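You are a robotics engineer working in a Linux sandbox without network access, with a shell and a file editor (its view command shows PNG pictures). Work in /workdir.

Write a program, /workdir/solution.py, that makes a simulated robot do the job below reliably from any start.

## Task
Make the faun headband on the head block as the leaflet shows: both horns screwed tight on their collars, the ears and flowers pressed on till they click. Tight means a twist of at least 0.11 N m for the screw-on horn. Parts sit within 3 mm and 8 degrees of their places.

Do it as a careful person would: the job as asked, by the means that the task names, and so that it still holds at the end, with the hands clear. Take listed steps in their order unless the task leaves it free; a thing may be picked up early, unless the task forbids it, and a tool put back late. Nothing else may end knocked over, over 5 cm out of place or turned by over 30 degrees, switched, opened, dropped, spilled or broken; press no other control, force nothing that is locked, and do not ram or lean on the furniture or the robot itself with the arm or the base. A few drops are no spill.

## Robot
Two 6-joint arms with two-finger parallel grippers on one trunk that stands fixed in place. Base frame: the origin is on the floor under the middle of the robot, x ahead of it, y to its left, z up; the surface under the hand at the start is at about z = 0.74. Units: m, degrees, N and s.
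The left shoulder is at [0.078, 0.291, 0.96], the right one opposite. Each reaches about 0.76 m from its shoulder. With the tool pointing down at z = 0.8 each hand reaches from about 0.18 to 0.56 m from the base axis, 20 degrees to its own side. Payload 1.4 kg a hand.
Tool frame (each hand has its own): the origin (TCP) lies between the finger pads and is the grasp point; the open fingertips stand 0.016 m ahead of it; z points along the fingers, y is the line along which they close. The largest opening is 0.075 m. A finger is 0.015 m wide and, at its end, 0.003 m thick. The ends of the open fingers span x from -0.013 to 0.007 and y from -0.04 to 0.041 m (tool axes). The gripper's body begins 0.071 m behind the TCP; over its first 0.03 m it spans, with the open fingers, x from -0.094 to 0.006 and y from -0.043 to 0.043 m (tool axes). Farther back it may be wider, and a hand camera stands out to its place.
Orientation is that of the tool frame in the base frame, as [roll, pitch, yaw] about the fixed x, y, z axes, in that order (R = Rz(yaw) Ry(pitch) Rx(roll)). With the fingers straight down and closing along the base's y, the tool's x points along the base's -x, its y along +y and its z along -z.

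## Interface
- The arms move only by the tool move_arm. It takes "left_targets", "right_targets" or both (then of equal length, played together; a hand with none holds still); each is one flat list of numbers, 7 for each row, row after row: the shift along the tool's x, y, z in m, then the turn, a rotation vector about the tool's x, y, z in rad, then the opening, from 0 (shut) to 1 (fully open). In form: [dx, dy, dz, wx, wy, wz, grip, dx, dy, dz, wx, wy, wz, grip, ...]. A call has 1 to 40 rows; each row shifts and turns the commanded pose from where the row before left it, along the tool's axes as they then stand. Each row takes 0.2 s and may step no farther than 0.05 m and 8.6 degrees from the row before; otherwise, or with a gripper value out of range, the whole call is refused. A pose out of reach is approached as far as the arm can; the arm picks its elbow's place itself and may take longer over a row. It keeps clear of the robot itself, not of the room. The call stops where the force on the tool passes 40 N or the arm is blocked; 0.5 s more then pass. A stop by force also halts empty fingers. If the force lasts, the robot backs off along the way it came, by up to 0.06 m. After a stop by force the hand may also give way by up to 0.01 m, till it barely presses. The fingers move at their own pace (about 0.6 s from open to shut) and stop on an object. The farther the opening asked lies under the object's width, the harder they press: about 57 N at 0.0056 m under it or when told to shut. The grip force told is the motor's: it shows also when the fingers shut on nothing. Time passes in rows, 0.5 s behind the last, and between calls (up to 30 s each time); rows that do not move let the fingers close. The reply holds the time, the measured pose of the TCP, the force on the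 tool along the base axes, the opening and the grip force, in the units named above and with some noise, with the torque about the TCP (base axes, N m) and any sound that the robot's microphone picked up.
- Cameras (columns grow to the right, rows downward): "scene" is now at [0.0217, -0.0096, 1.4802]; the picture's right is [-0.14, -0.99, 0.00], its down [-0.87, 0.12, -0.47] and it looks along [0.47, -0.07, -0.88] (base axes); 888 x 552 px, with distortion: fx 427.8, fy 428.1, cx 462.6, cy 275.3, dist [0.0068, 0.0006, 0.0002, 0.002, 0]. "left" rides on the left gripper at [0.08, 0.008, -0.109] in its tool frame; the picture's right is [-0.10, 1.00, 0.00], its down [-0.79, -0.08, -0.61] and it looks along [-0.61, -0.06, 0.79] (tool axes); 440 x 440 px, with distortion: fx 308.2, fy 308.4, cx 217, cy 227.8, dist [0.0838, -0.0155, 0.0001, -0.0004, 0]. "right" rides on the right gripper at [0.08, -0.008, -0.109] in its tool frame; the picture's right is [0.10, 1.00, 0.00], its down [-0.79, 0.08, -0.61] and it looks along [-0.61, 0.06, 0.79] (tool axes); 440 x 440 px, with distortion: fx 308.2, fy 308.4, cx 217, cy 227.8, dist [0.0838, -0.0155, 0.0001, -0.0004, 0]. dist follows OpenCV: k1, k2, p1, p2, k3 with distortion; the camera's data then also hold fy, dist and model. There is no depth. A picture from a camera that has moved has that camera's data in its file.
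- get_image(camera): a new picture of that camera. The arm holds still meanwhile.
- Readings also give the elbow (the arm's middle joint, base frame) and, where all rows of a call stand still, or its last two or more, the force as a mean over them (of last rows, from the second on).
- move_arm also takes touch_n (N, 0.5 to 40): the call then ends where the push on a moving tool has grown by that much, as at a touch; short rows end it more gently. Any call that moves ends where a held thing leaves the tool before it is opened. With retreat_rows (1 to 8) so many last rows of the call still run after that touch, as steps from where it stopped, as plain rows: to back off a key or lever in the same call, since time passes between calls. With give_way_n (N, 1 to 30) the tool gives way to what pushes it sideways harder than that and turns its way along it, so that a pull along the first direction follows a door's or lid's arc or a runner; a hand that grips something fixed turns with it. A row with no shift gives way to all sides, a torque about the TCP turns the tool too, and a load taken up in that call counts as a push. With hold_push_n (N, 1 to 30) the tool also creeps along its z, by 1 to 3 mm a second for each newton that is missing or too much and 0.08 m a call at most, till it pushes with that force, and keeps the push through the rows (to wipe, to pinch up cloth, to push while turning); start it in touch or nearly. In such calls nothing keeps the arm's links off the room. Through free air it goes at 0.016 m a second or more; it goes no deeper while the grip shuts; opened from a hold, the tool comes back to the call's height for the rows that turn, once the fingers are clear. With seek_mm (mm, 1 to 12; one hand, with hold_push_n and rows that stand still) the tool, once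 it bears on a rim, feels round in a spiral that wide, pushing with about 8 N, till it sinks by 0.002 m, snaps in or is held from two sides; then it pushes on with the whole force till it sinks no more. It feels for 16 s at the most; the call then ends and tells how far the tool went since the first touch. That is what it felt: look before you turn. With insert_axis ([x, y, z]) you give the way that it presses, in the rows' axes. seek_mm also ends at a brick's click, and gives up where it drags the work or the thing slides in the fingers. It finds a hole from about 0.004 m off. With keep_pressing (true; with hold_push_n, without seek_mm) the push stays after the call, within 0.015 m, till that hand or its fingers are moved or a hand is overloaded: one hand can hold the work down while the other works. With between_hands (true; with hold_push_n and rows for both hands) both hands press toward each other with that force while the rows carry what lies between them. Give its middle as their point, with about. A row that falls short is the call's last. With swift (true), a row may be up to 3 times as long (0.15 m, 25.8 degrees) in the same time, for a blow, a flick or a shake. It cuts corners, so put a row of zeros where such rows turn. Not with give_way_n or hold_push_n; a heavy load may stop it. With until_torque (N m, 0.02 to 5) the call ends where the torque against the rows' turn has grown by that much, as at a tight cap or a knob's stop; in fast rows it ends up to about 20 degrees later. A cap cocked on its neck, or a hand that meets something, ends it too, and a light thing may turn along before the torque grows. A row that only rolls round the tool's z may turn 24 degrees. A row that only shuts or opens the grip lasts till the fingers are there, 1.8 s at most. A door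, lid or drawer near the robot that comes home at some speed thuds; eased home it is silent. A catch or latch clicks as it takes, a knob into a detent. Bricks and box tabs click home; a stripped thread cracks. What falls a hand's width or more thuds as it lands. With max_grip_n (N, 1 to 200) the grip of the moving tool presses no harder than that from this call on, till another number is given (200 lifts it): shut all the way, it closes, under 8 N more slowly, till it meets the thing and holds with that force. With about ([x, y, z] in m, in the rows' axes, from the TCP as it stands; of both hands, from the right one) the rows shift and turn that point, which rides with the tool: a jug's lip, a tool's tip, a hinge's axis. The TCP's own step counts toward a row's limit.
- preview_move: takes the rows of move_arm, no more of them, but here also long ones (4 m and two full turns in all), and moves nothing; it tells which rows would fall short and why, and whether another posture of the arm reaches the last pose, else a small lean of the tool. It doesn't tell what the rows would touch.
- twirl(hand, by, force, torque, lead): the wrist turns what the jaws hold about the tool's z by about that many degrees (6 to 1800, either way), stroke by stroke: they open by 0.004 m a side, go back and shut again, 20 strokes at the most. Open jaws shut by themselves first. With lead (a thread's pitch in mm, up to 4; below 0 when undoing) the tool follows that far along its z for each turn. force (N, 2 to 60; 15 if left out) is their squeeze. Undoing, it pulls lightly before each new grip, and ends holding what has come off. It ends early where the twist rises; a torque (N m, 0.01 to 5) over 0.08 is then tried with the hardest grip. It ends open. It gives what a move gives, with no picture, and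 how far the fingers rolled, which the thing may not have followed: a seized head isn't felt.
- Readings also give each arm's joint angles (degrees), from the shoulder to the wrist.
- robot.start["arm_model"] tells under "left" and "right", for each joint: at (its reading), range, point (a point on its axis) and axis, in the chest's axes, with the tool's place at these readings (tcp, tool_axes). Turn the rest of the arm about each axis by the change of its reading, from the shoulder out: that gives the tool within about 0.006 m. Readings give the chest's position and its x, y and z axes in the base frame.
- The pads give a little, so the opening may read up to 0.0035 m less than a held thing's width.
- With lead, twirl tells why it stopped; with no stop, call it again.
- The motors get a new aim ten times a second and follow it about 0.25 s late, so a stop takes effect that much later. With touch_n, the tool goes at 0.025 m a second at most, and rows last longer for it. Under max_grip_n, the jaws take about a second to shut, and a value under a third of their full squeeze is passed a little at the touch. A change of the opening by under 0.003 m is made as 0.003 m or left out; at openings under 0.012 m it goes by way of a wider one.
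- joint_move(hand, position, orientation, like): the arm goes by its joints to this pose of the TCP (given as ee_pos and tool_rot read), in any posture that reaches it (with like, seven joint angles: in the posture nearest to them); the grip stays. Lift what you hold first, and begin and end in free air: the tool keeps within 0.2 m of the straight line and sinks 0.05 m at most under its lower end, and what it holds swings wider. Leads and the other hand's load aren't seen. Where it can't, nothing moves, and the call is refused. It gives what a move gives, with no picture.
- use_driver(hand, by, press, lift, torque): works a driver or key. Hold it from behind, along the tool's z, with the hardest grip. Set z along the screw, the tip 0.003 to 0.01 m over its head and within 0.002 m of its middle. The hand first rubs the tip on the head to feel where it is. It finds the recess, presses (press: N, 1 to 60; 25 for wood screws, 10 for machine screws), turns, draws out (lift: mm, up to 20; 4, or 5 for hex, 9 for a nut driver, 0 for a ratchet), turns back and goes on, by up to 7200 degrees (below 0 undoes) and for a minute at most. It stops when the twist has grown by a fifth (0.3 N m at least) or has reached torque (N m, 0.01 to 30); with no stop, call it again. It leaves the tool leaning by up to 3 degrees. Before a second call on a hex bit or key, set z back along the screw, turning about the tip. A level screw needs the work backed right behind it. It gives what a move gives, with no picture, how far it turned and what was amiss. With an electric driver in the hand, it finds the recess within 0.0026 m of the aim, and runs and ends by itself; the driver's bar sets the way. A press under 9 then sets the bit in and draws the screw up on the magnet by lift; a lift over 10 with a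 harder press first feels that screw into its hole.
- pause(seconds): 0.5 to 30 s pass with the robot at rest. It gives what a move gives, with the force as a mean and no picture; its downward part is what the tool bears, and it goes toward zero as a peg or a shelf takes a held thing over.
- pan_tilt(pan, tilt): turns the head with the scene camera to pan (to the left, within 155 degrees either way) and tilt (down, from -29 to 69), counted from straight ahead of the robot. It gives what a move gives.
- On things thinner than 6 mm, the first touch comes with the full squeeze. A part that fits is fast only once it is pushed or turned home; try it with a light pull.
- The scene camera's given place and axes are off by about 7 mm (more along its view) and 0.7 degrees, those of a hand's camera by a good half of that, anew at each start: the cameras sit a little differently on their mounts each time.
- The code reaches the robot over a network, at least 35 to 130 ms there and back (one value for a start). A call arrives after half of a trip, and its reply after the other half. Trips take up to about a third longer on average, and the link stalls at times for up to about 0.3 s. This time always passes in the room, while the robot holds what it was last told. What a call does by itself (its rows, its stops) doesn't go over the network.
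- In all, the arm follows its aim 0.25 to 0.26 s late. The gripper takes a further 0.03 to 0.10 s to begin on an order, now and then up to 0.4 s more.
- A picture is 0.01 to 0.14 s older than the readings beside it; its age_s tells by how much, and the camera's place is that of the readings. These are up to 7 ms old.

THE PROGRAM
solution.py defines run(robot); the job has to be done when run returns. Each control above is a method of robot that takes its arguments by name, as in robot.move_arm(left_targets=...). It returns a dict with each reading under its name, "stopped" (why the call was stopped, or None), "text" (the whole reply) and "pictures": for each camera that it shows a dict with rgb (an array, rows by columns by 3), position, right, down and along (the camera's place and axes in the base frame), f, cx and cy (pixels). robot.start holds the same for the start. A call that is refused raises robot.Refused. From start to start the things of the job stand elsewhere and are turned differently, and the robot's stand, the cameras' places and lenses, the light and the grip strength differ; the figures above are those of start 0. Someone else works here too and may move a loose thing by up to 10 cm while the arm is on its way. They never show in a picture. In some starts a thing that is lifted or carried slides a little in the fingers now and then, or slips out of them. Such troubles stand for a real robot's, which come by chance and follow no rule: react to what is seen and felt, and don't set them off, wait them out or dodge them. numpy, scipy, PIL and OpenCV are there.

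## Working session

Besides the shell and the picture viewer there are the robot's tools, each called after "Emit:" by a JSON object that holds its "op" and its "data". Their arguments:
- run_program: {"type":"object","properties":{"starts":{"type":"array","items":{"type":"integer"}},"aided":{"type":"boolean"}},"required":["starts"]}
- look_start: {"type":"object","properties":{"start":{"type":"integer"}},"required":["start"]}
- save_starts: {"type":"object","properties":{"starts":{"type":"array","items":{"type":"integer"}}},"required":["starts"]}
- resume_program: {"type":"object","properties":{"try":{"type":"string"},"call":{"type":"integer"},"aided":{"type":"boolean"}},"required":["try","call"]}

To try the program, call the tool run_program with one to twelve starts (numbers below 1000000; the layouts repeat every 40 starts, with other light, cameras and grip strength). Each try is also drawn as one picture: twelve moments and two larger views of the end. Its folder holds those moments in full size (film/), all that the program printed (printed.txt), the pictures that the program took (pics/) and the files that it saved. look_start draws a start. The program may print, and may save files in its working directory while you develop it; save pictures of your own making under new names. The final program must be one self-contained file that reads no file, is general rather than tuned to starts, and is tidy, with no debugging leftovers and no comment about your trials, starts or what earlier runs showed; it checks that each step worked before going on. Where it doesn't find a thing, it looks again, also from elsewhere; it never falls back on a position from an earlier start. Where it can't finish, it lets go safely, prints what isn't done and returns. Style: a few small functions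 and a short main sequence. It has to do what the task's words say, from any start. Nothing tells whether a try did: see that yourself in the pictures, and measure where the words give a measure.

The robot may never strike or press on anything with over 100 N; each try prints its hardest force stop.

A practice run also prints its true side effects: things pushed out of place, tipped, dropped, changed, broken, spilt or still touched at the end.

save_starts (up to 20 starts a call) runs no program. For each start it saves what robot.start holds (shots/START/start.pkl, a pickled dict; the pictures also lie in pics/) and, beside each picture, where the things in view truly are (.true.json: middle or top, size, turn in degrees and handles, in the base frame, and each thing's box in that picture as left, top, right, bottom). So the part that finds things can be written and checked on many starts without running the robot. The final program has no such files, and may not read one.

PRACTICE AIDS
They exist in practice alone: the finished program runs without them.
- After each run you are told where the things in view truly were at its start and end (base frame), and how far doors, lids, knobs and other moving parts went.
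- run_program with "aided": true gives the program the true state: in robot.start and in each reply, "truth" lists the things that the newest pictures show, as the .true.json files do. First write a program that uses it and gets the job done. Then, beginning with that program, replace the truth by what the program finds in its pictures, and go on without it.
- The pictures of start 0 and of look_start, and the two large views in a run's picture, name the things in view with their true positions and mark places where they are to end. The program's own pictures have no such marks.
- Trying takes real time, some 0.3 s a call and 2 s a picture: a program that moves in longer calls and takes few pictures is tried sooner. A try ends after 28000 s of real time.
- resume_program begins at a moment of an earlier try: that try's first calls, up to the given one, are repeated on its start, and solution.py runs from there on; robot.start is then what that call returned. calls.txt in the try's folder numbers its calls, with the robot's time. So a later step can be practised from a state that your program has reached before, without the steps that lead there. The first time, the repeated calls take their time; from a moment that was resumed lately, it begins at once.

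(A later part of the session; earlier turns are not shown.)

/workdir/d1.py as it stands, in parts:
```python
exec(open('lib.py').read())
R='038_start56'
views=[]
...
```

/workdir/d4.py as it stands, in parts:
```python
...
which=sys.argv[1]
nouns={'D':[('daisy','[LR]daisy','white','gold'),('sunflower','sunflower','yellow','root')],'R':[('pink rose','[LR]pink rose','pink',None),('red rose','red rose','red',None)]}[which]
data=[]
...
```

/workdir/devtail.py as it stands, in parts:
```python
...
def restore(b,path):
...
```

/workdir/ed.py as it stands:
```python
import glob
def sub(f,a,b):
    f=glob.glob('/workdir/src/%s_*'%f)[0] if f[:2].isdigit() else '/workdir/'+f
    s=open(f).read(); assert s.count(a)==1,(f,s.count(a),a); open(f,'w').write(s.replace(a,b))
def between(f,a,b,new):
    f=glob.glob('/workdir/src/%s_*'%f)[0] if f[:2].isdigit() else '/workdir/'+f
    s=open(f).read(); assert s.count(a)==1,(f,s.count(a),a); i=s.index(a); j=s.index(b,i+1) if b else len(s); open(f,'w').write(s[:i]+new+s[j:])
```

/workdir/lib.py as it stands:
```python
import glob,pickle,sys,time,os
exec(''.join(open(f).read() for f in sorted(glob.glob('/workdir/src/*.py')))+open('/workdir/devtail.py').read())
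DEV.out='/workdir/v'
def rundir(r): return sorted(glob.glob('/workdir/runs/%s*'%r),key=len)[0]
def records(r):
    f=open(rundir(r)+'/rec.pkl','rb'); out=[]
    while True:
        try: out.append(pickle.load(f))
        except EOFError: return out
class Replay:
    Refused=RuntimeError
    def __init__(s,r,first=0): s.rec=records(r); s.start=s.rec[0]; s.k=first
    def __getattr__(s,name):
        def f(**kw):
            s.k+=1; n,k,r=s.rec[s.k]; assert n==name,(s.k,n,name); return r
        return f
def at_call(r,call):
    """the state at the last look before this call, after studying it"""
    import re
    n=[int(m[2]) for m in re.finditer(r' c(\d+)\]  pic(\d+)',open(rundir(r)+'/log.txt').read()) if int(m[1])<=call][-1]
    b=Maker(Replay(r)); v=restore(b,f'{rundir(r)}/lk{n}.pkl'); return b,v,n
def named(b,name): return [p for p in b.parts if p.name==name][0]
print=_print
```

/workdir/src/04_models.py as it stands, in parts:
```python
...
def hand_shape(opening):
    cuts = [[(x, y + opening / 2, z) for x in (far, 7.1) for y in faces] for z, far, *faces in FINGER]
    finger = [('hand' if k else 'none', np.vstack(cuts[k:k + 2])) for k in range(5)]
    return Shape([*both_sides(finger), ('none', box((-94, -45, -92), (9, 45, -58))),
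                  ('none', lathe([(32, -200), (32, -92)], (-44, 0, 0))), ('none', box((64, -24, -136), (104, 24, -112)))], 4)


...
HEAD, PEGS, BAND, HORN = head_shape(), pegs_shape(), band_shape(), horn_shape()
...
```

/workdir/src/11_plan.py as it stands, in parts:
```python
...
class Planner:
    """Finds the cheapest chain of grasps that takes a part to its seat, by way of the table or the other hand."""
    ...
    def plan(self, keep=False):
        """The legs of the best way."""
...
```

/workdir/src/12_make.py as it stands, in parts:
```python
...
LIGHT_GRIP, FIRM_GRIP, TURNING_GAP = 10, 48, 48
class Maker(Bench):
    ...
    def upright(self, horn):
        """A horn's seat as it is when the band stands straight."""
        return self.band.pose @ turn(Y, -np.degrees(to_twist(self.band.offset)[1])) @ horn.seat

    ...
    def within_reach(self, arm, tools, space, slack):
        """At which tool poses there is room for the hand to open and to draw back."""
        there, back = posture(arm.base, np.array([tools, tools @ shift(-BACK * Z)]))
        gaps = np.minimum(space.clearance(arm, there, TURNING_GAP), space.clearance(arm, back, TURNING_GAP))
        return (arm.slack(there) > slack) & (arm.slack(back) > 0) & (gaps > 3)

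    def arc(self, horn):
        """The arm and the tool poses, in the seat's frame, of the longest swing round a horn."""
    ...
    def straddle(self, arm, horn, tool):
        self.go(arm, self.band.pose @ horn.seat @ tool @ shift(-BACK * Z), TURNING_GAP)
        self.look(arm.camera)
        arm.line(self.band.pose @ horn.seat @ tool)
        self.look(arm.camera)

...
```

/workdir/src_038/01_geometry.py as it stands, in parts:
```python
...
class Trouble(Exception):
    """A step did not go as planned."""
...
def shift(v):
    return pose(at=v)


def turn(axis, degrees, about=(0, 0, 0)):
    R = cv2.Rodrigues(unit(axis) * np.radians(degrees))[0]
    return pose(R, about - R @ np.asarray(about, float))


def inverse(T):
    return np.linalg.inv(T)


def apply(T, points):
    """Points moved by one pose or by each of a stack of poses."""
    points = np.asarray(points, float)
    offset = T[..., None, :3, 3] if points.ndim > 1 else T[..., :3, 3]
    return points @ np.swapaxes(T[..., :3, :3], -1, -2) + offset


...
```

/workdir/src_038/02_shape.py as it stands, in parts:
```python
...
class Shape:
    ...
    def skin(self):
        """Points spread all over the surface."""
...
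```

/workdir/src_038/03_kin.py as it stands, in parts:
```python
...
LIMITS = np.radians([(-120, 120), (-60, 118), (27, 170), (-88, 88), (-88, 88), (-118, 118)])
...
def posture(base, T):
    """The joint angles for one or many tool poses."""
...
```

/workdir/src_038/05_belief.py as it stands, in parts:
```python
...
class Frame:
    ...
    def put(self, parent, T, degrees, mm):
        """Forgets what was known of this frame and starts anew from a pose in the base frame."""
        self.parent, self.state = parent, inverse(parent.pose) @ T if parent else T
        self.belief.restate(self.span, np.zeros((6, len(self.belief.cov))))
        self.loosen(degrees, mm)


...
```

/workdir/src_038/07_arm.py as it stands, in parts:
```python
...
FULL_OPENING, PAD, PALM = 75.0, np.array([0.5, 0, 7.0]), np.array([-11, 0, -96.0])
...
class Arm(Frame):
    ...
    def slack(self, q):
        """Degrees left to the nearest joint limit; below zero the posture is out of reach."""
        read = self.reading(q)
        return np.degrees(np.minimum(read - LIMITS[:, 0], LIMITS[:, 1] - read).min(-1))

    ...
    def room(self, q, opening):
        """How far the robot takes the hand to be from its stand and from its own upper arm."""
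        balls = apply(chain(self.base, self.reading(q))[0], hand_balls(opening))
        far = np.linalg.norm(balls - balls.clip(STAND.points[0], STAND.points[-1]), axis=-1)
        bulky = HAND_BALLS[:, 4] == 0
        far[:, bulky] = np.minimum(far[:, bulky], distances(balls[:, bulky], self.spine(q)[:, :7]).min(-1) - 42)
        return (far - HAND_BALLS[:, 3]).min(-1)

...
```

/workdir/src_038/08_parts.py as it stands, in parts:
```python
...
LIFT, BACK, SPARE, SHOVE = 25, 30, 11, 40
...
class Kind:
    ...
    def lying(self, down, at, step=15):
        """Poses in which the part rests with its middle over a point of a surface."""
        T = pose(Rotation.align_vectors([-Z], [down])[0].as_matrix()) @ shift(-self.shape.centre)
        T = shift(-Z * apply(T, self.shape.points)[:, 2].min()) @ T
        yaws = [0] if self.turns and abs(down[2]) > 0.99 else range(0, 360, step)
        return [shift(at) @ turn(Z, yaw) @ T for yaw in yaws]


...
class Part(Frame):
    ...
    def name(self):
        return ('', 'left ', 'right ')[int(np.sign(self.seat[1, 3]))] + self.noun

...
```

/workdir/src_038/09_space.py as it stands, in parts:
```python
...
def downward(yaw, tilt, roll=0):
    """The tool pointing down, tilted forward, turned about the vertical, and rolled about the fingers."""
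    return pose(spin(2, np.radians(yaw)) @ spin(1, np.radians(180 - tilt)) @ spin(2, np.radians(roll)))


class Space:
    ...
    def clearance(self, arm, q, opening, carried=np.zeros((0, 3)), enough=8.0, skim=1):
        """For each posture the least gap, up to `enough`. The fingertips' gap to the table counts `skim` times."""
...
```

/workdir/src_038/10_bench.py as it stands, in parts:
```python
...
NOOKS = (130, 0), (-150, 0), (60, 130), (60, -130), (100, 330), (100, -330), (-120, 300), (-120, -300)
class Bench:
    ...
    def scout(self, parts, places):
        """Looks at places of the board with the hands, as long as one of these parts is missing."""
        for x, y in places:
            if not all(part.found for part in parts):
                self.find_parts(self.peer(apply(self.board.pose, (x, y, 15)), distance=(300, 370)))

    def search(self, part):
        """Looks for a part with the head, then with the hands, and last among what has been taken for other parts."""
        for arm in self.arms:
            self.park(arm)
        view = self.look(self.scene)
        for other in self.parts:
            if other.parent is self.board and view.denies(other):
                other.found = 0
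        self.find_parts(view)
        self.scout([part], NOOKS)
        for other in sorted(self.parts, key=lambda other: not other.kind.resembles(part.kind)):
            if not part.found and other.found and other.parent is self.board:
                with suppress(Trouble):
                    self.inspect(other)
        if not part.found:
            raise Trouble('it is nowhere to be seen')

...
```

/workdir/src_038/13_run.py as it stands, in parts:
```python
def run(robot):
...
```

```bash
cd /workdir; cat src/07_arm.py; cat > d10.py <<'E'
exec(open('lib.py').read())
b=Maker(Replay('038_start55'))
import re
d='runs/034_start45'
cks=sorted(glob.glob(d+'/ck*.pkl'),key=lambda s:int(re.findall(r'\d+',s)[-1]))
for hx,hy,n in ((335,122,'left horn'),(322,115,'left horn'),(328,-71,'right horn'),(318,-80,'right horn')):
    restore(b,cks[5]); b.board.state=shift((hx,hy,749))
    for p in b.parts[5:]: p.found=0
    horn=named(b,n)
    if n=='left horn': named(b,'right horn').found=0
    space=b.space(horn,*b.arms); print(hx,hy,n)
    for arm in b.arms:
      for tilt in (66,72,78,84,90,96):
        tools = b.upright(horn) @np.array([shift(19 * Z) @ downward(yaw, tilt) @ shift(-PAD) for yaw in range(130, -131, -5)])
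        there, back = posture(arm.base, np.array([tools, tools @ shift(-BACK * Z)]))
        g0,g1=space.clearance(arm, there, TURNING_GAP), space.clearance(arm, back, TURNING_GAP)
        s0,s1=arm.slack(there),arm.slack(back)
        j=np.minimum(there-LIMITS[:,0],LIMITS[:,1]-there).argmin(1)
        print(' ',arm.name[0],tilt,''.join(str(j[k]) if s0[k]<=3 else 'c' if g0[k]<=3 else 's' if s0[k]<=7 else 'b' if g1[k]<=3 or s1[k]<=0 else '#' for k in range(len(tools))))
E
export OMP_NUM_THREADS=1; python d10.py
```

```text
# ---------------------------------------------------------------- one arm

FULL_OPENING, PAD, PALM = 75.0, np.array([0.5, 0, 7.0]), np.array([-11, 0, -96.0])
STIFFNESS = 1000 * np.array([68, 68, 68, 9, 9, 9.0])
# How far a joint lags its command: friction, friction under load, sag under load, local friction, local rest.
LAG = np.radians([(0.48, 0.31, 0.36, 0.62, 0.75, 0.8), (0, 0.72, 0.55, 0.4, 0.3, 0), [-0.12] * 6, [0] * 6, [0] * 6]).T
LAG_DOUBT = np.diag(np.radians([0.13, 0.15, 0.12, 0.1, 0.14]) ** 2)
# How far a joint may be off its reading: constant, two waves, flex under load, two kinds of play, local rest.
SKEW = np.radians(np.outer([2.2, 1.5, 1.5, 0.6, 0.2, 0.1, 0.13], np.ones(6)))
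USUAL = np.radians([0, 35, 90, 30, 0, 0])
OUT_OF_REACH = 'out of reach'
JOINT_SETS = np.array(list(itertools.product((0, 1), repeat=6)))


class Arm(Frame):
    """An arm as a frame at its tool. Joint angles are true ones; only `read` and `aim` are the motors'."""

    def __init__(self, robot, belief, side):
        self.robot, self.name, self.sign = robot, side, 1 if side == 'left' else -1
        joints = robot.start['arm_model'][side]['point']
        self.base = 1000 * (np.r_[joints[0][:2], joints[1][2]] + robot.start['chest position'])
        super().__init__(belief, None, np.zeros(SKEW.shape), np.diag(SKEW.ravel() ** 2))
        self.other, self.heading, self.grip, self.heard = None, np.zeros(6), 1.0, ''
        self.lag, self.lag_doubt = LAG, LAG_DOUBT
        self.read = self.angles(robot.start)
        self.take_readings(robot.start)
        self.aim, self.aim_known = chain(self.base, self.read)[0], False
        self.camera = Camera(belief, self, inverse(self.aim) @ camera_pose(robot.start['pictures'][side]), spread(0.3, 3), side)

    def angles(self, reply):
        """The joint readings, refined by the finer reading of the tool's position."""
        flip = -self.sign
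        q = np.radians(np.delete(reply[self.name + '_joint angles'], 2) - (0, 0, 0, 0, 90, 0)) * (flip, 1, 1, 1, flip, flip)
        at = chain(self.base, q)[0][:3, 3]
        J = jacobian(self.base, q, at)[3:]
        return q + J.T @ np.linalg.solve(J @ J.T + 150 ** 2 * np.eye(3), 1000 * np.array(reply[self.name + '_ee_pos']) - at)

    def take_readings(self, reply):
        before, self.read = self.read, self.angles(reply)
        travel = np.degrees(self.read - before)
        self.heading = np.clip(self.heading + travel * 8, -1, 1)
        self.opening, self.torque = 1000 * max(reply[self.name + '_width'], 0), reply[self.name + '_wrist_torque']
        self.shape = hand_shape(round(self.opening * 4) / 4)
        kept = np.ones(SKEW.shape)
        kept[-1] = np.exp(-np.linalg.norm(travel) / 25)
        self.state, fading = self.state * kept, np.r_[1, 1, 1, kept[-1, :2]]
        self.lag, self.lag_doubt = self.lag * fading, LAG_DOUBT + (self.lag_doubt - LAG_DOUBT) * np.outer(fading, fading)
        slope = np.eye(kept.size, len(self.belief.cov), self.span.start) * kept.reshape(-1, 1)
        self.belief.restate(self.span, slope, np.diag((SKEW ** 2 * (1 - kept ** 2)).ravel()))
        self.terms = self.skew_terms(self.read, self.heading)
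        self.correct(self.state, np.zeros(SKEW.size))

    def skew_terms(self, read, heading):
        loads, away = load(self.base, read), read - USUAL
        borne = np.tanh(loads / 0.1)
        return np.array([np.ones(6), np.sin(away), np.cos(away) - 1, loads, borne, heading * (1 - abs(borne)), np.ones(6)])

    def correct(self, state, step):
        self.state = state + step.reshape(SKEW.shape)
        self.q = self.read + (self.state * self.terms).sum(0)
        self.tool, self.joints, _ = chain(self.base, self.q)

    @property
    def pose(self):
        return self.tool

    @property
    def clicked(self):
        return 'snap' in self.heard or 'click' in self.heard

    def slope(self):
        J = np.kron(np.eye(2), self.tool[:3, :3].T) @ jacobian(self.base, self.q, self.tool[:3, 3])
        slope = np.zeros((6, len(self.belief.cov)))
        slope[:, self.span] = (J[:, None] * self.terms).reshape(6, -1)
        return slope

    def links(self, q):
        across, joints = spin(2, q[0])[:, 1], chain(self.base, q)[1]
        return [(shape, pose(np.c_[np.cross(across, unit(b - a)), across, unit(b - a)], a))
                for shape, a, b in zip(LINKS, joints[1:], joints[2:])]

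    def solids(self, postures):
        return [solid for q in postures for solid in [(self.shape, chain(self.base, q)[0]), *self.links(q)]]

    def lag_terms(self, read, heading):
        loads = load(self.base, read)
        return np.array([heading, heading * abs(loads), loads, heading, np.ones(6)]).T

    def learn_lag(self, aim, heading, degrees):
        """Takes in how far the joints that were led on have stayed behind their aim, as known within so many degrees."""
        terms = self.lag_terms(self.read, heading) * (abs(heading[:, None]) > 0.95)
        miss, doubt = aim - self.read - (self.lag * terms).sum(1), self.lag_doubt + LAG_DOUBT * (0, 0, 0, 0.1, 0.1)
        shared = (doubt * terms[:, None]).sum(2)
        gain = shared / ((shared * terms).sum(1) + np.radians(degrees) ** 2 + (miss / 5) ** 2)[:, None]
        self.lag, self.lag_doubt = self.lag + gain * miss[:, None], doubt - gain[..., None] * shared[:, None]

    def command(self, q, heading=np.zeros(6), effort=0):
        """The aim that takes joints which move in these directions to q, and has them exert these torques there."""
        read = q
        for _ in range(3):
            read = q - (self.state * self.skew_terms(read, np.where(heading, heading, self.heading))).sum(0)
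        return read + (self.lag * self.lag_terms(read, heading)).sum(1) + effort / STIFFNESS

    def effort(self, q, point, force):
        """The joint torques for a force at a point of the tool."""
        return jacobian(self.base, q, apply(chain(self.base, q)[0], point))[3:].T @ force

    def call(self, control, **arguments):
        reply = control(**arguments)
        self.heard += ' '.join(line for line in reply['text'].lower().splitlines() if line.startswith('heard'))
        for arm in (self, self.other):
            arm.take_readings(reply)
        return reply

    def take_aim(self):
        """Commands the present pose, since steps from a command that is not quite known go astray."""
        here = chain(self.base, self.read)[0]
        with suppress(self.robot.Refused):
            self.call(self.robot.joint_move, hand=self.name, position=(here[:3, 3] / 1000).tolist(),
                      orientation=Rotation.from_matrix(here[:3, :3]).as_euler('xyz', degrees=True).tolist())
            self.aim, self.aim_known = here, True

    def play(self, rows, **options):
        """Plays rows, and tells what cut them short, if anything."""
        reply = self.call(self.robot.move_arm, **{self.name + '_targets': np.ravel(rows).tolist()}, **options)
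        hitch = reply['stopped'] or OUT_OF_REACH * (OUT_OF_REACH in reply['text'])
        for arm in (self, self.other) if hitch else ():
            arm.aim, arm.aim_known = chain(arm.base, arm.read)[0], False
            arm.take_aim()
        return hitch

    def send(self, aims):
        rows = []
        for aim in aims:
            last = posture(self.base, self.aim)
            jump = to_twist(inverse(self.aim) @ chain(self.base, aim)[0])
            count = int(max(np.linalg.norm(jump[:3]) / 0.14, np.linalg.norm(jump[3:]) / 45)) + 1
            for T in chain(self.base, np.linspace(last, aim, count + 1)[1:])[0]:
                step, self.aim = to_twist(inverse(self.aim) @ T), T
                rows.append([*step[3:] / 1000, *step[:3], self.grip])
        for k in range(0, len(rows), 40):
            hitch = self.play(rows[k:k + 40])
            if hitch == OUT_OF_REACH:
                return
            if hitch:
                raise Trouble(f'the {self.name} arm was {hitch}')

    def leading(self, steps, point, forces):
        """The aims that lead each joint by its friction through these postures, and the directions at the end."""
        headings = np.tanh(np.degrees(np.diff(steps, axis=0)) / 0.03)
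        return [self.command(q, way, self.effort(q, point, force)) for q, way, force in zip(steps[1:], headings, forces)], headings[-1]

    def follow(self, path, pace=1.0, force=np.zeros(3)):
        """Moves through these postures with soft start and stop."""
        path = np.vstack([self.q, path])
        tools = chain(self.base, path)[0]
        jumps = [to_twist(inverse(a) @ b) for a, b in zip(tools, tools[1:])]
        done = np.cumsum([0] + [max(np.linalg.norm(j[:3]) / 0.12, np.linalg.norm(j[3:]) / 35, 1e-6) / pace for j in jumps])
        speed = np.convolve(np.ones(int(done[-1]) + 1), np.ones(3))
        marks = np.r_[0, np.cumsum(speed)] * done[-1] / speed.sum()
        steps = np.array([np.interp(marks, done, joint) for joint in path.T]).T
        aims, heading = self.leading(steps, PAD, itertools.repeat(force))
        self.send([*aims, aims[-1], self.command(path[-1])])
        if not force.any():
            self.learn_lag(aims[-1], heading, 0.13)

    def line(self, target, pace=0.3, force=np.zeros(3)):
        """Moves the tool straight to a pose."""
        if not self.aim_known:
            self.take_aim()
        way = to_twist(inverse(self.pose) @ target)
        path = posture(self.base, np.array([self.pose @ from_twist(way * share) for share in np.linspace(0.2, 1, 5)]))
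        if self.slack(path).min() < -8:
            raise Trouble(f'the {self.name} arm cannot reach that far')
        self.follow(path, pace, force)

    def reading(self, q):
        """Roughly what the motors read in a posture."""
        return q - self.state[0] - self.state[1] * np.sin(q - USUAL) - self.state[2] * (np.cos(q - USUAL) - 1)

    def slack(self, q):
        """Degrees left to the nearest joint limit; below zero the posture is out of reach."""
        read = self.reading(q)
        return np.degrees(np.minimum(read - LIMITS[:, 0], LIMITS[:, 1] - read).min(-1))

    def spine(self, q):
        """Points along the arm, from its foot to the middle of the hand, where the robot itself takes them to be."""
        tools, joints, _ = chain(self.base, self.reading(q))
        limbs = [np.linspace(joints[:, k], joints[:, k + 1], 6, axis=1) for k in (1, 2)]
        return np.concatenate([joints[:, :1] - 50 * Z, *limbs, joints[:, 4:], apply(tools, [PALM])], 1)

    def room(self, q, opening):
        """How far the robot takes the hand to be from its stand and from its own upper arm."""
        balls = apply(chain(self.base, self.reading(q))[0], hand_balls(opening))
        far = np.linalg.norm(balls - balls.clip(STAND.points[0], STAND.points[-1]), axis=-1)
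        bulky = HAND_BALLS[:, 4] == 0
        far[:, bulky] = np.minimum(far[:, bulky], distances(balls[:, bulky], self.spine(q)[:, :7]).min(-1) - 42)
        return (far - HAND_BALLS[:, 3]).min(-1)

    def settle(self, target, point, mm=(0.6, 0.6, 1.2), degrees=1.8, tries=6):
        """Nudges as few joints as possible against their friction till a point of the tool is in its place."""
        scale = 1 / np.sqrt(np.diag(spread(degrees, mm)))
        for _ in range(tries):
            at = apply(self.pose, point)
            miss = scale * np.r_[to_twist(target @ inverse(self.pose))[:3], apply(target, point) - at]
            if abs(miss).max() < 1:
                return True
            J = scale[:, None] * jacobian(self.base, self.q, at) * JOINT_SETS[:, None]
            moves = np.linalg.solve(J.mT @ J + 300 * np.eye(6), J.mT @ miss[:, None])
            left = (((J @ moves)[..., 0] - miss) ** 2).sum(1) + (J ** 2).sum((1, 2)) * np.radians(0.1) ** 2
            move, before = moves[1:][left[1:].argmin(), :, 0], self.read
            heading = np.sign(move)
            push = self.command(self.q + move, heading)
            self.send([push] * 3 + [self.command(self.q + move)])
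            stuck = (self.read - before) * heading < np.minimum(0.3 * abs(move), 0.001)
            self.learn_lag(push + np.radians(0.2) * heading * stuck, heading, 0.07)
        return False

    def push(self, point, force, rows=8, travel=np.zeros(3), stir=0):
        """Builds up a force at a point of the tool through the joints' springs, and lets go again.

        Meanwhile the tool may travel a little and stir along a rosette, so that a hole finds its pin; then the force comes late.
        """
        shares, count = np.r_[np.linspace(0, 1, rows), 1][:, None], np.arange(rows + 1)
        rosette = spin(2, 0.17 * count)[..., 0] * np.sin(0.8 * count)[:, None]
        shifts = shares * travel + stir * rosette * (4 * shares * (1 - shares)) ** 0.5
        steps = posture(self.base, np.array([shift(by) @ self.pose for by in shifts]))
        self.send(self.leading(steps, point, force * shares[1:] ** (6 if stir else 2.5))[0])
        effort = self.effort(self.q, point, force)
        q = np.linspace(steps[-1], self.q - 0.12 * effort / STIFFNESS, 4)
        self.send([self.command(q[k], effort=effort * (3 - k) / 3) for k in (1, 2, 3)])

    def fingers(self, opening, force=40):
        before, self.grip = self.grip, float(np.clip(opening / FULL_OPENING, 0, 1))
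        if self.grip != before:
            self.play([0.0] * 6 + [self.grip], max_grip_n=force)
335 122 left horn
  l 66 55555555555555555b############################5555555
  l 72 333555555555555555b###bbbbccs22222sss#######b55555555
  l 78 3333355555555555555bbbbbcc22222222222s#####b555555555
  l 84 33333355555555555555sbbs222222222222222s#sss555555555
  l 90 333333555555555555554ss32222222222222223ss45555555555
  l 96 33333333335555553333333333333333333333333333333555555
  r 66 #############################233333333333333333333333
  r 72 #######ccccccc########ccccccc233333333333333333333333
  r 78 ######cccccccccc###bbcccccccc233333333333333333333333
  r 84 ss##cccccccccccc##bbbbccccccc333333333333333333333333
  r 90 4ccccccccccccccccccbbbbccccc4333333333333333333333333
  r 96 3333ccccccccccccccccccssss333333333333333333333333333
322 115 left horn
  l 66 55555555555555555s############ssss############s555555
  l 72 555555555555555555s#bbccccccc2222222s########s5555555
  l 78 3335555555555555555sbccccc222222222222s#####b55555555
  l 84 33333555555555555555ssccc222222222222222s#s4555555555
  l 90 3333335555555555555554s322222222222222223s45555555555
  l 96 33333333355555555333333333333333333333333333333555555
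  r 66 #########################b#bb233333333333333333333333
  r 72 #######ccccccc######ccccccccc233333333333333333333333
  r 78 ######cccccccccc#bbcccccccccc333333333333333333333333
  r 84 ss##cccccccccccc#bbbccccccccc333333333333333333333333
  r 90 4ccccccccccccccccccbbccccccc3333333333333333333333333
  r 96 33333cccc3333333333cccccc3333333333333333333333333333
328 -71 right horn
  l 66 33333333333333333333333############cccccccccccccccccc
  l 72 33333333333333333333333cccccccbb###cccccccccccccccccc
  l 78 33333333333333333333333ccccccccbbb#ccccccccccccccccc3
  l 84 33333333333333333333333cccccccbbbbccccccccccccccccc43
  l 90 3333333333333333333333334sbbbbbbb#cccccccccccccccc443
  l 96 3333333333333333333333333333sssccccc3333ccccccc333333
  r 66 5555s#############################s555555555553333333
  r 72 55555s##########sssssssccccccccb#s5555555555533333333
  r 78 555555b######ss222222222ccccccccs55555555555333333333
  r 84 5555555ss###s222222222222ccccccs555555555553333333333
  r 90 55555555433333222222222223333s45555555555553333333333
  r 96 33333333333333333333333333333333333333333333333333333
318 -80 right horn
  l 66 33333333333333333333333bbbb########cccccccccccccccccc
  l 72 33333333333333333333333cccccccccb##cccccccccccccccccc
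  l 78 33333333333333333333333ccccccccccbbcccccccccccccccccc
  l 84 333333333333333333333333ccccccccbbcccccccccccccccccc3
  l 90 3333333333333333333333334cccccbbbbccccccccccccccccc43
  l 96 3333333333333333333333333333csscccccc33ccccccccc33333
  r 66 55555#############################5555555555555555555
  r 72 555555#########sss222cccccccccccc55555555555555333333
  r 78 555555sb#####s22222222222ccccccc555555555555553333333
  r 84 5555555ss##s22222222222222ccccc5555555555555533333333
  r 90 55555555333332222222222222333c45555555555555533333333
  r 96 55533333333333333333333333333333333555553333333333333
```

```bash
cd /workdir; cat > d11.py <<'E'
exec(open('lib.py').read())
from scipy.spatial import ConvexHull
up=HORN.skin[HORN.skin[:,2]>33]
for tilt in (60,66,69,72,78,84):
  for back in (0,2):
    T=inverse(shift(19*Z)@downward(0,tilt)@shift(-PAD-back*Z))
    for op in (31.5,48):
        hs=[ConvexHull(p).equations for c,p in hand_shape(op).pieces]
        g=[min((apply(T@turn(Z,yaw),up)@e[:,:3].T+e[:,3]).max(1).min() for e in hs) for yaw in range(0,181,15)]
        print(tilt,back,op,np.round(g,1))
E
export OMP_NUM_THREADS=1; python d11.py
```

```text
60 0 31.5 [ 3.1  2.4  1.4  0.5 -0.3 -0.9 -1.7 -2.8 -3.7 -3.2  1.6  2.5  3.3]
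60 0 48 [11.4 10.6  9.6  8.2  6.5  4.9  2.9  1.6  0.7  5.   9.8 10.7 11.6]
60 2 31.5 [ 3.1  2.4  1.5  0.5  0.  -0.7 -1.4 -1.9 -3.1 -3.3  1.5  2.5  3.3]
60 2 48 [11.3 10.6  9.6  8.2  6.8  5.1  3.5  2.4  0.6  5.   9.8 10.7 11.5]
66 0 31.5 [ 3.1  2.4  1.5  0.5  0.1 -0.5 -1.  -1.4 -1.8 -1.5  1.5  2.5  3.3]
66 0 48 [11.4 10.6  9.6  8.4  7.1  5.9  4.3  3.5  3.   4.9  9.8 10.7 11.5]
66 2 31.5 [ 3.4  2.4  1.9  0.7  0.2 -0.4 -0.8 -1.1 -1.1 -1.1  1.5  2.4  3.2]
66 2 48 [11.3 10.5  9.5  8.5  7.1  5.9  4.9  3.7  3.4  4.9  9.7 10.7 11.5]
69 0 31.5 [ 3.1  2.4  1.5  0.5  0.2 -0.4 -0.7 -1.1 -1.  -0.5  1.5  2.5  3.3]
69 0 48 [11.3 10.6  9.5  8.5  7.1  6.   5.1  4.2  3.8  4.9  9.8 10.7 11.5]
69 2 31.5 [ 3.4  2.3  2.2  1.1  0.3 -0.1 -0.6 -0.7 -0.5 -0.1  1.5  2.4  3.2]
69 2 48 [11.3 10.5  9.5  8.5  7.3  6.2  5.6  4.7  4.1  4.9  9.7 10.7 11.5]
72 0 31.5 [ 3.3  2.4  1.9  0.7  0.3 -0.4 -0.7 -0.8 -0.4  0.1  1.5  2.4  3.3]
72 0 48 [11.3 10.6  9.5  8.5  7.3  6.3  5.6  4.8  4.3  5.   9.8 10.7 11.5]
72 2 31.5 [ 3.5  2.4  2.2  1.1  0.3 -0.1 -0.5 -0.5 -0.3  0.4  1.5  2.4  3.2]
72 2 48 [11.3 10.5  9.5  8.6  7.5  6.5  5.8  5.2  4.9  5.8  9.7 10.6 11.5]
78 0 31.5 [ 3.4  2.4  2.2  1.2  0.3 -0.1 -0.5 -0.5 -0.2  0.5  1.5  2.4  3.2]
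78 0 48 [11.3 10.5  9.5  8.6  7.6  6.7  6.   5.9  6.2  6.8  9.7 10.7 11.5]
78 2 31.5 [ 3.8  3.   2.4  1.5  0.7  0.8  0.  -0.3  0.1  0.6  1.4  2.4  3.2]
78 2 48 [11.2 10.5  9.4  8.6  7.6  6.9  6.5  6.3  6.3  7.   9.7 10.6 11.4]
84 0 31.5 [ 3.7  2.9  2.4  1.6  0.7  0.8  0.2 -0.3  0.2  0.7  1.4  2.4  3.2]
84 0 48 [11.2 10.5  9.5  8.6  7.6  7.   6.6  6.4  6.8  7.9  9.7 10.6 11.4]
84 2 31.5 [3.8 3.5 2.4 2.7 1.6 1.1 0.5 0.2 0.3 0.6 1.4 2.4 3.1]
84 2 48 [11.2 10.4  9.4  8.5  7.7  7.2  6.8  6.9  7.1  8.2  9.6 10.6 11.4]
```

```bash
cd /workdir; sed -i 's/for tilt in (66,72,78,84,90,96)/for tilt in (66,68,70)/' d10.py; export OMP_NUM_THREADS=1; python d10.py; cat t4.py; cat mk.sh
```

```text
335 122 left horn
  l 66 55555555555555555b############################5555555
  l 68 55555555555555555b###########sssss###########b5555555
  l 70 33555555555555555s##########ssssssss#########s5555555
  r 66 #############################233333333333333333333333
  r 68 #############################233333333333333333333333
  r 70 ###########cc###########ccccc233333333333333333333333
322 115 left horn
  l 66 55555555555555555s############ssss############s555555
  l 68 555555555555555555b##########sssssss#########b5555555
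  l 70 555555555555555555b####ccccccc2222sss########b5555555
  r 66 #########################b#bb233333333333333333333333
  r 68 #########################bbbb233333333333333333333333
  r 70 ###########cc#########ccccccc233333333333333333333333
328 -71 right horn
  l 66 33333333333333333333333############cccccccccccccccccc
  l 68 33333333333333333333333############cccccccccccccccccc
  l 70 33333333333333333333333bccccc######cccccccccccccccccc
  r 66 5555s#############################s555555555553333333
  r 68 55555############################b5555555555553333333
  r 70 55555b###########ssss###ccccc####b5555555555533333333
318 -80 right horn
  l 66 33333333333333333333333bbbb########cccccccccccccccccc
  l 68 33333333333333333333333bcccc#######cccccccccccccccccc
  l 70 33333333333333333333333cccccccc####cccccccccccccccccc
  r 66 55555#############################5555555555555555555
  r 68 55555b###########ssss###cccc#####b5555555555555555333
  r 70 55555s##########sssssccccccccccc#s5555555555555533333
_run=run; _fit=Maker.fit_on
def _fit_on(s,p):
    try: _fit(s,p)
    except Exception as e:
        print('FAILED',repr(e)); say(_tb.format_exc()[-400:] if not isinstance(e,Trouble) else ''); s.recover(); s.clear_away()
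        if p is s.band: raise
Maker.fit_on=_fit_on
def run(robot):
    try: _run(Spy(robot))
    except Cap: _print('TIMECAP')
    except Exception: say(_tb.format_exc()); _print(_tb.format_exc()[-100:])
cd /workdir; cat src/*.py devtail.py $1 > solution.py
```

```bash
cd /workdir; python - <<'E'
exec(open('ed.py').read())
between('12','    def arc(self, horn):','    def straddle(','''    def arc(self, horn):
        """The arm and the tool poses, in the seat's frame, of the longest swing round a horn.

        A steep hand comes close to the horn's tip, so it is used only where a level one has little room.
        """
        space, arcs = self.space(horn, *self.arms), []
        for tilts, least in (([78, 84, 90], 12), ([68], 4)):
            for arm, tilt in itertools.product(self.arms, tilts):
                tools = np.array([shift(19 * Z) @ downward(yaw, tilt) @ shift(-PAD) for yaw in range(130, -131, -5)])
                free = self.within_reach(arm, self.upright(horn) @ tools, space, 7)
                arcs += [(arm, tools[run[free[run]]]) for run in np.split(np.arange(len(tools)), np.flatnonzero(~free))]
            arm, tools = max(arcs, key=lambda arc: len(arc[1]))
            if len(tools) >= least:
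                return arm, tools
        raise Trouble('there is no room to turn it')

''')
E
diff src/12_make.py src_038/12_make.py
cat > d12.py <<'E'
exec(open('lib.py').read())
R='038_start56'
b=Maker(Replay(R)); v=restore(b,f'{rundir(R)}/lk267.pkl'); p=named(b,'left daisy')
for at in (apply(b.board.pose,(190,150,-9)),apply(b.board.pose,(0,250,0)),apply(b.board.pose,(-150,-100,-9)),apply(b.board.pose,(100,-400,0))):
  for n in ('left daisy','red rose'):
    p=named(b,n); T=p.pose
    p.put(b.board,p.kind.lying(Z,at)[0],1,1)
    try: print(n,at,[(l.arm.name,p.kind.grasps.widths[l.grasp],l.where) for l in Planner(b,p).plan()])
    except Trouble as e: print(n,at,e)
    p.put(b.board,shift((0,0,-200))@T,1,1)
E
export OMP_NUM_THREADS=1; python d12.py & (python fake.py 4 7 12; python fake.py 5 3 4 335 122;  python fake.py 8 3 4 330 -125) ; wait
```

```text
233,236c233
<         """The arm and the tool poses, in the seat's frame, of the longest swing round a horn.
< 
<         A steep hand comes close to the horn's tip, so it is used only where a level one has little room.
<         """
---
>         """The arm and the tool poses, in the seat's frame, of the longest swing round a horn."""
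238,246c235,242
<         for tilts, least in (([78, 84, 90], 12), ([68], 4)):
<             for arm, tilt in itertools.product(self.arms, tilts):
<                 tools = np.array([shift(19 * Z) @ downward(yaw, tilt) @ shift(-PAD) for yaw in range(130, -131, -5)])
<                 free = self.within_reach(arm, self.upright(horn) @ tools, space, 7)
<                 arcs += [(arm, tools[run[free[run]]]) for run in np.split(np.arange(len(tools)), np.flatnonzero(~free))]
<             arm, tools = max(arcs, key=lambda arc: len(arc[1]))
<             if len(tools) >= least:
<                 return arm, tools
<         raise Trouble('there is no room to turn it')
---
>         for arm, tilt in itertools.product(self.arms, (78, 84, 90)):
>             tools = np.array([shift(19 * Z) @ downward(yaw, tilt) @ shift(-PAD) for yaw in range(130, -131, -5)])
>             free = self.within_reach(arm, self.upright(horn) @ tools, space, 7)
>             arcs += [(arm, tools[run[free[run]]]) for run in np.split(np.arange(len(tools)), np.flatnonzero(~free))]
>         arm, tools = max(arcs, key=lambda arc: len(arc[1]))
>         if len(tools) < 6:
>             raise Trouble('there is no room to turn it')
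>         return arm, tools
pin89 pin86 dai100 dai93 sun147 red99 | 4 t 651 looks 101 cpu 64
hor223 hor165 | ['5', '3', '4', '335', '122'] t 388 looks 44 cpu 47
left daisy [627.38 215.62 735.01] [('left', np.float64(13.0), 'air'), ('right', np.float64(27.0), 'seat')]
red rose [627.38 215.62 735.01] [('left', np.float64(13.0), 'air'), ('right', np.float64(27.0), 'seat')]
left daisy [439.96 320.14 746.55] [('left', np.float64(13.0), 'air'), ('right', np.float64(27.0), 'seat')]
red rose [439.96 320.14 746.55] [('left', np.float64(13.0), 'air'), ('right', np.float64(27.0), 'seat')]
left daisy [281.47 -26.12 738.33] [('left', np.float64(13.0), 'air'), ('right', np.float64(27.0), 'seat')]
red rose [281.47 -26.12 738.33] [('left', np.float64(13.0), 'air'), ('right', np.float64(27.0), 'seat')]
left daisy [ 524.26 -332.08  743.51] [('right', np.float64(13.0), 'air'), ('left', np.float64(27.0), 'seat')]
red rose [ 524.26 -332.08  743.51] [('right', np.float64(13.0), 'air'), ('left', np.float64(27.0), 'seat')]
hor257 hor266 | ['8', '3', '4', '330', '-125'] t 523 looks 60 cpu 129
```

```bash
cd /workdir; python - <<'E'
exec(open('ed.py').read())
sub('10',"        self.scout([part], NOOKS)\n","        self.scout([part], NOOKS + np.random.default_rng(len(part.tried)).uniform(-35, 35, np.shape(NOOKS)))\n")
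E
rm -rf src_039; cp -r src src_039; sh mk.sh t4.py; python -c "import solution"; df -h /workdir | tail -1
```

```text
/dev/vda        252G   25G   57G  31% /
```

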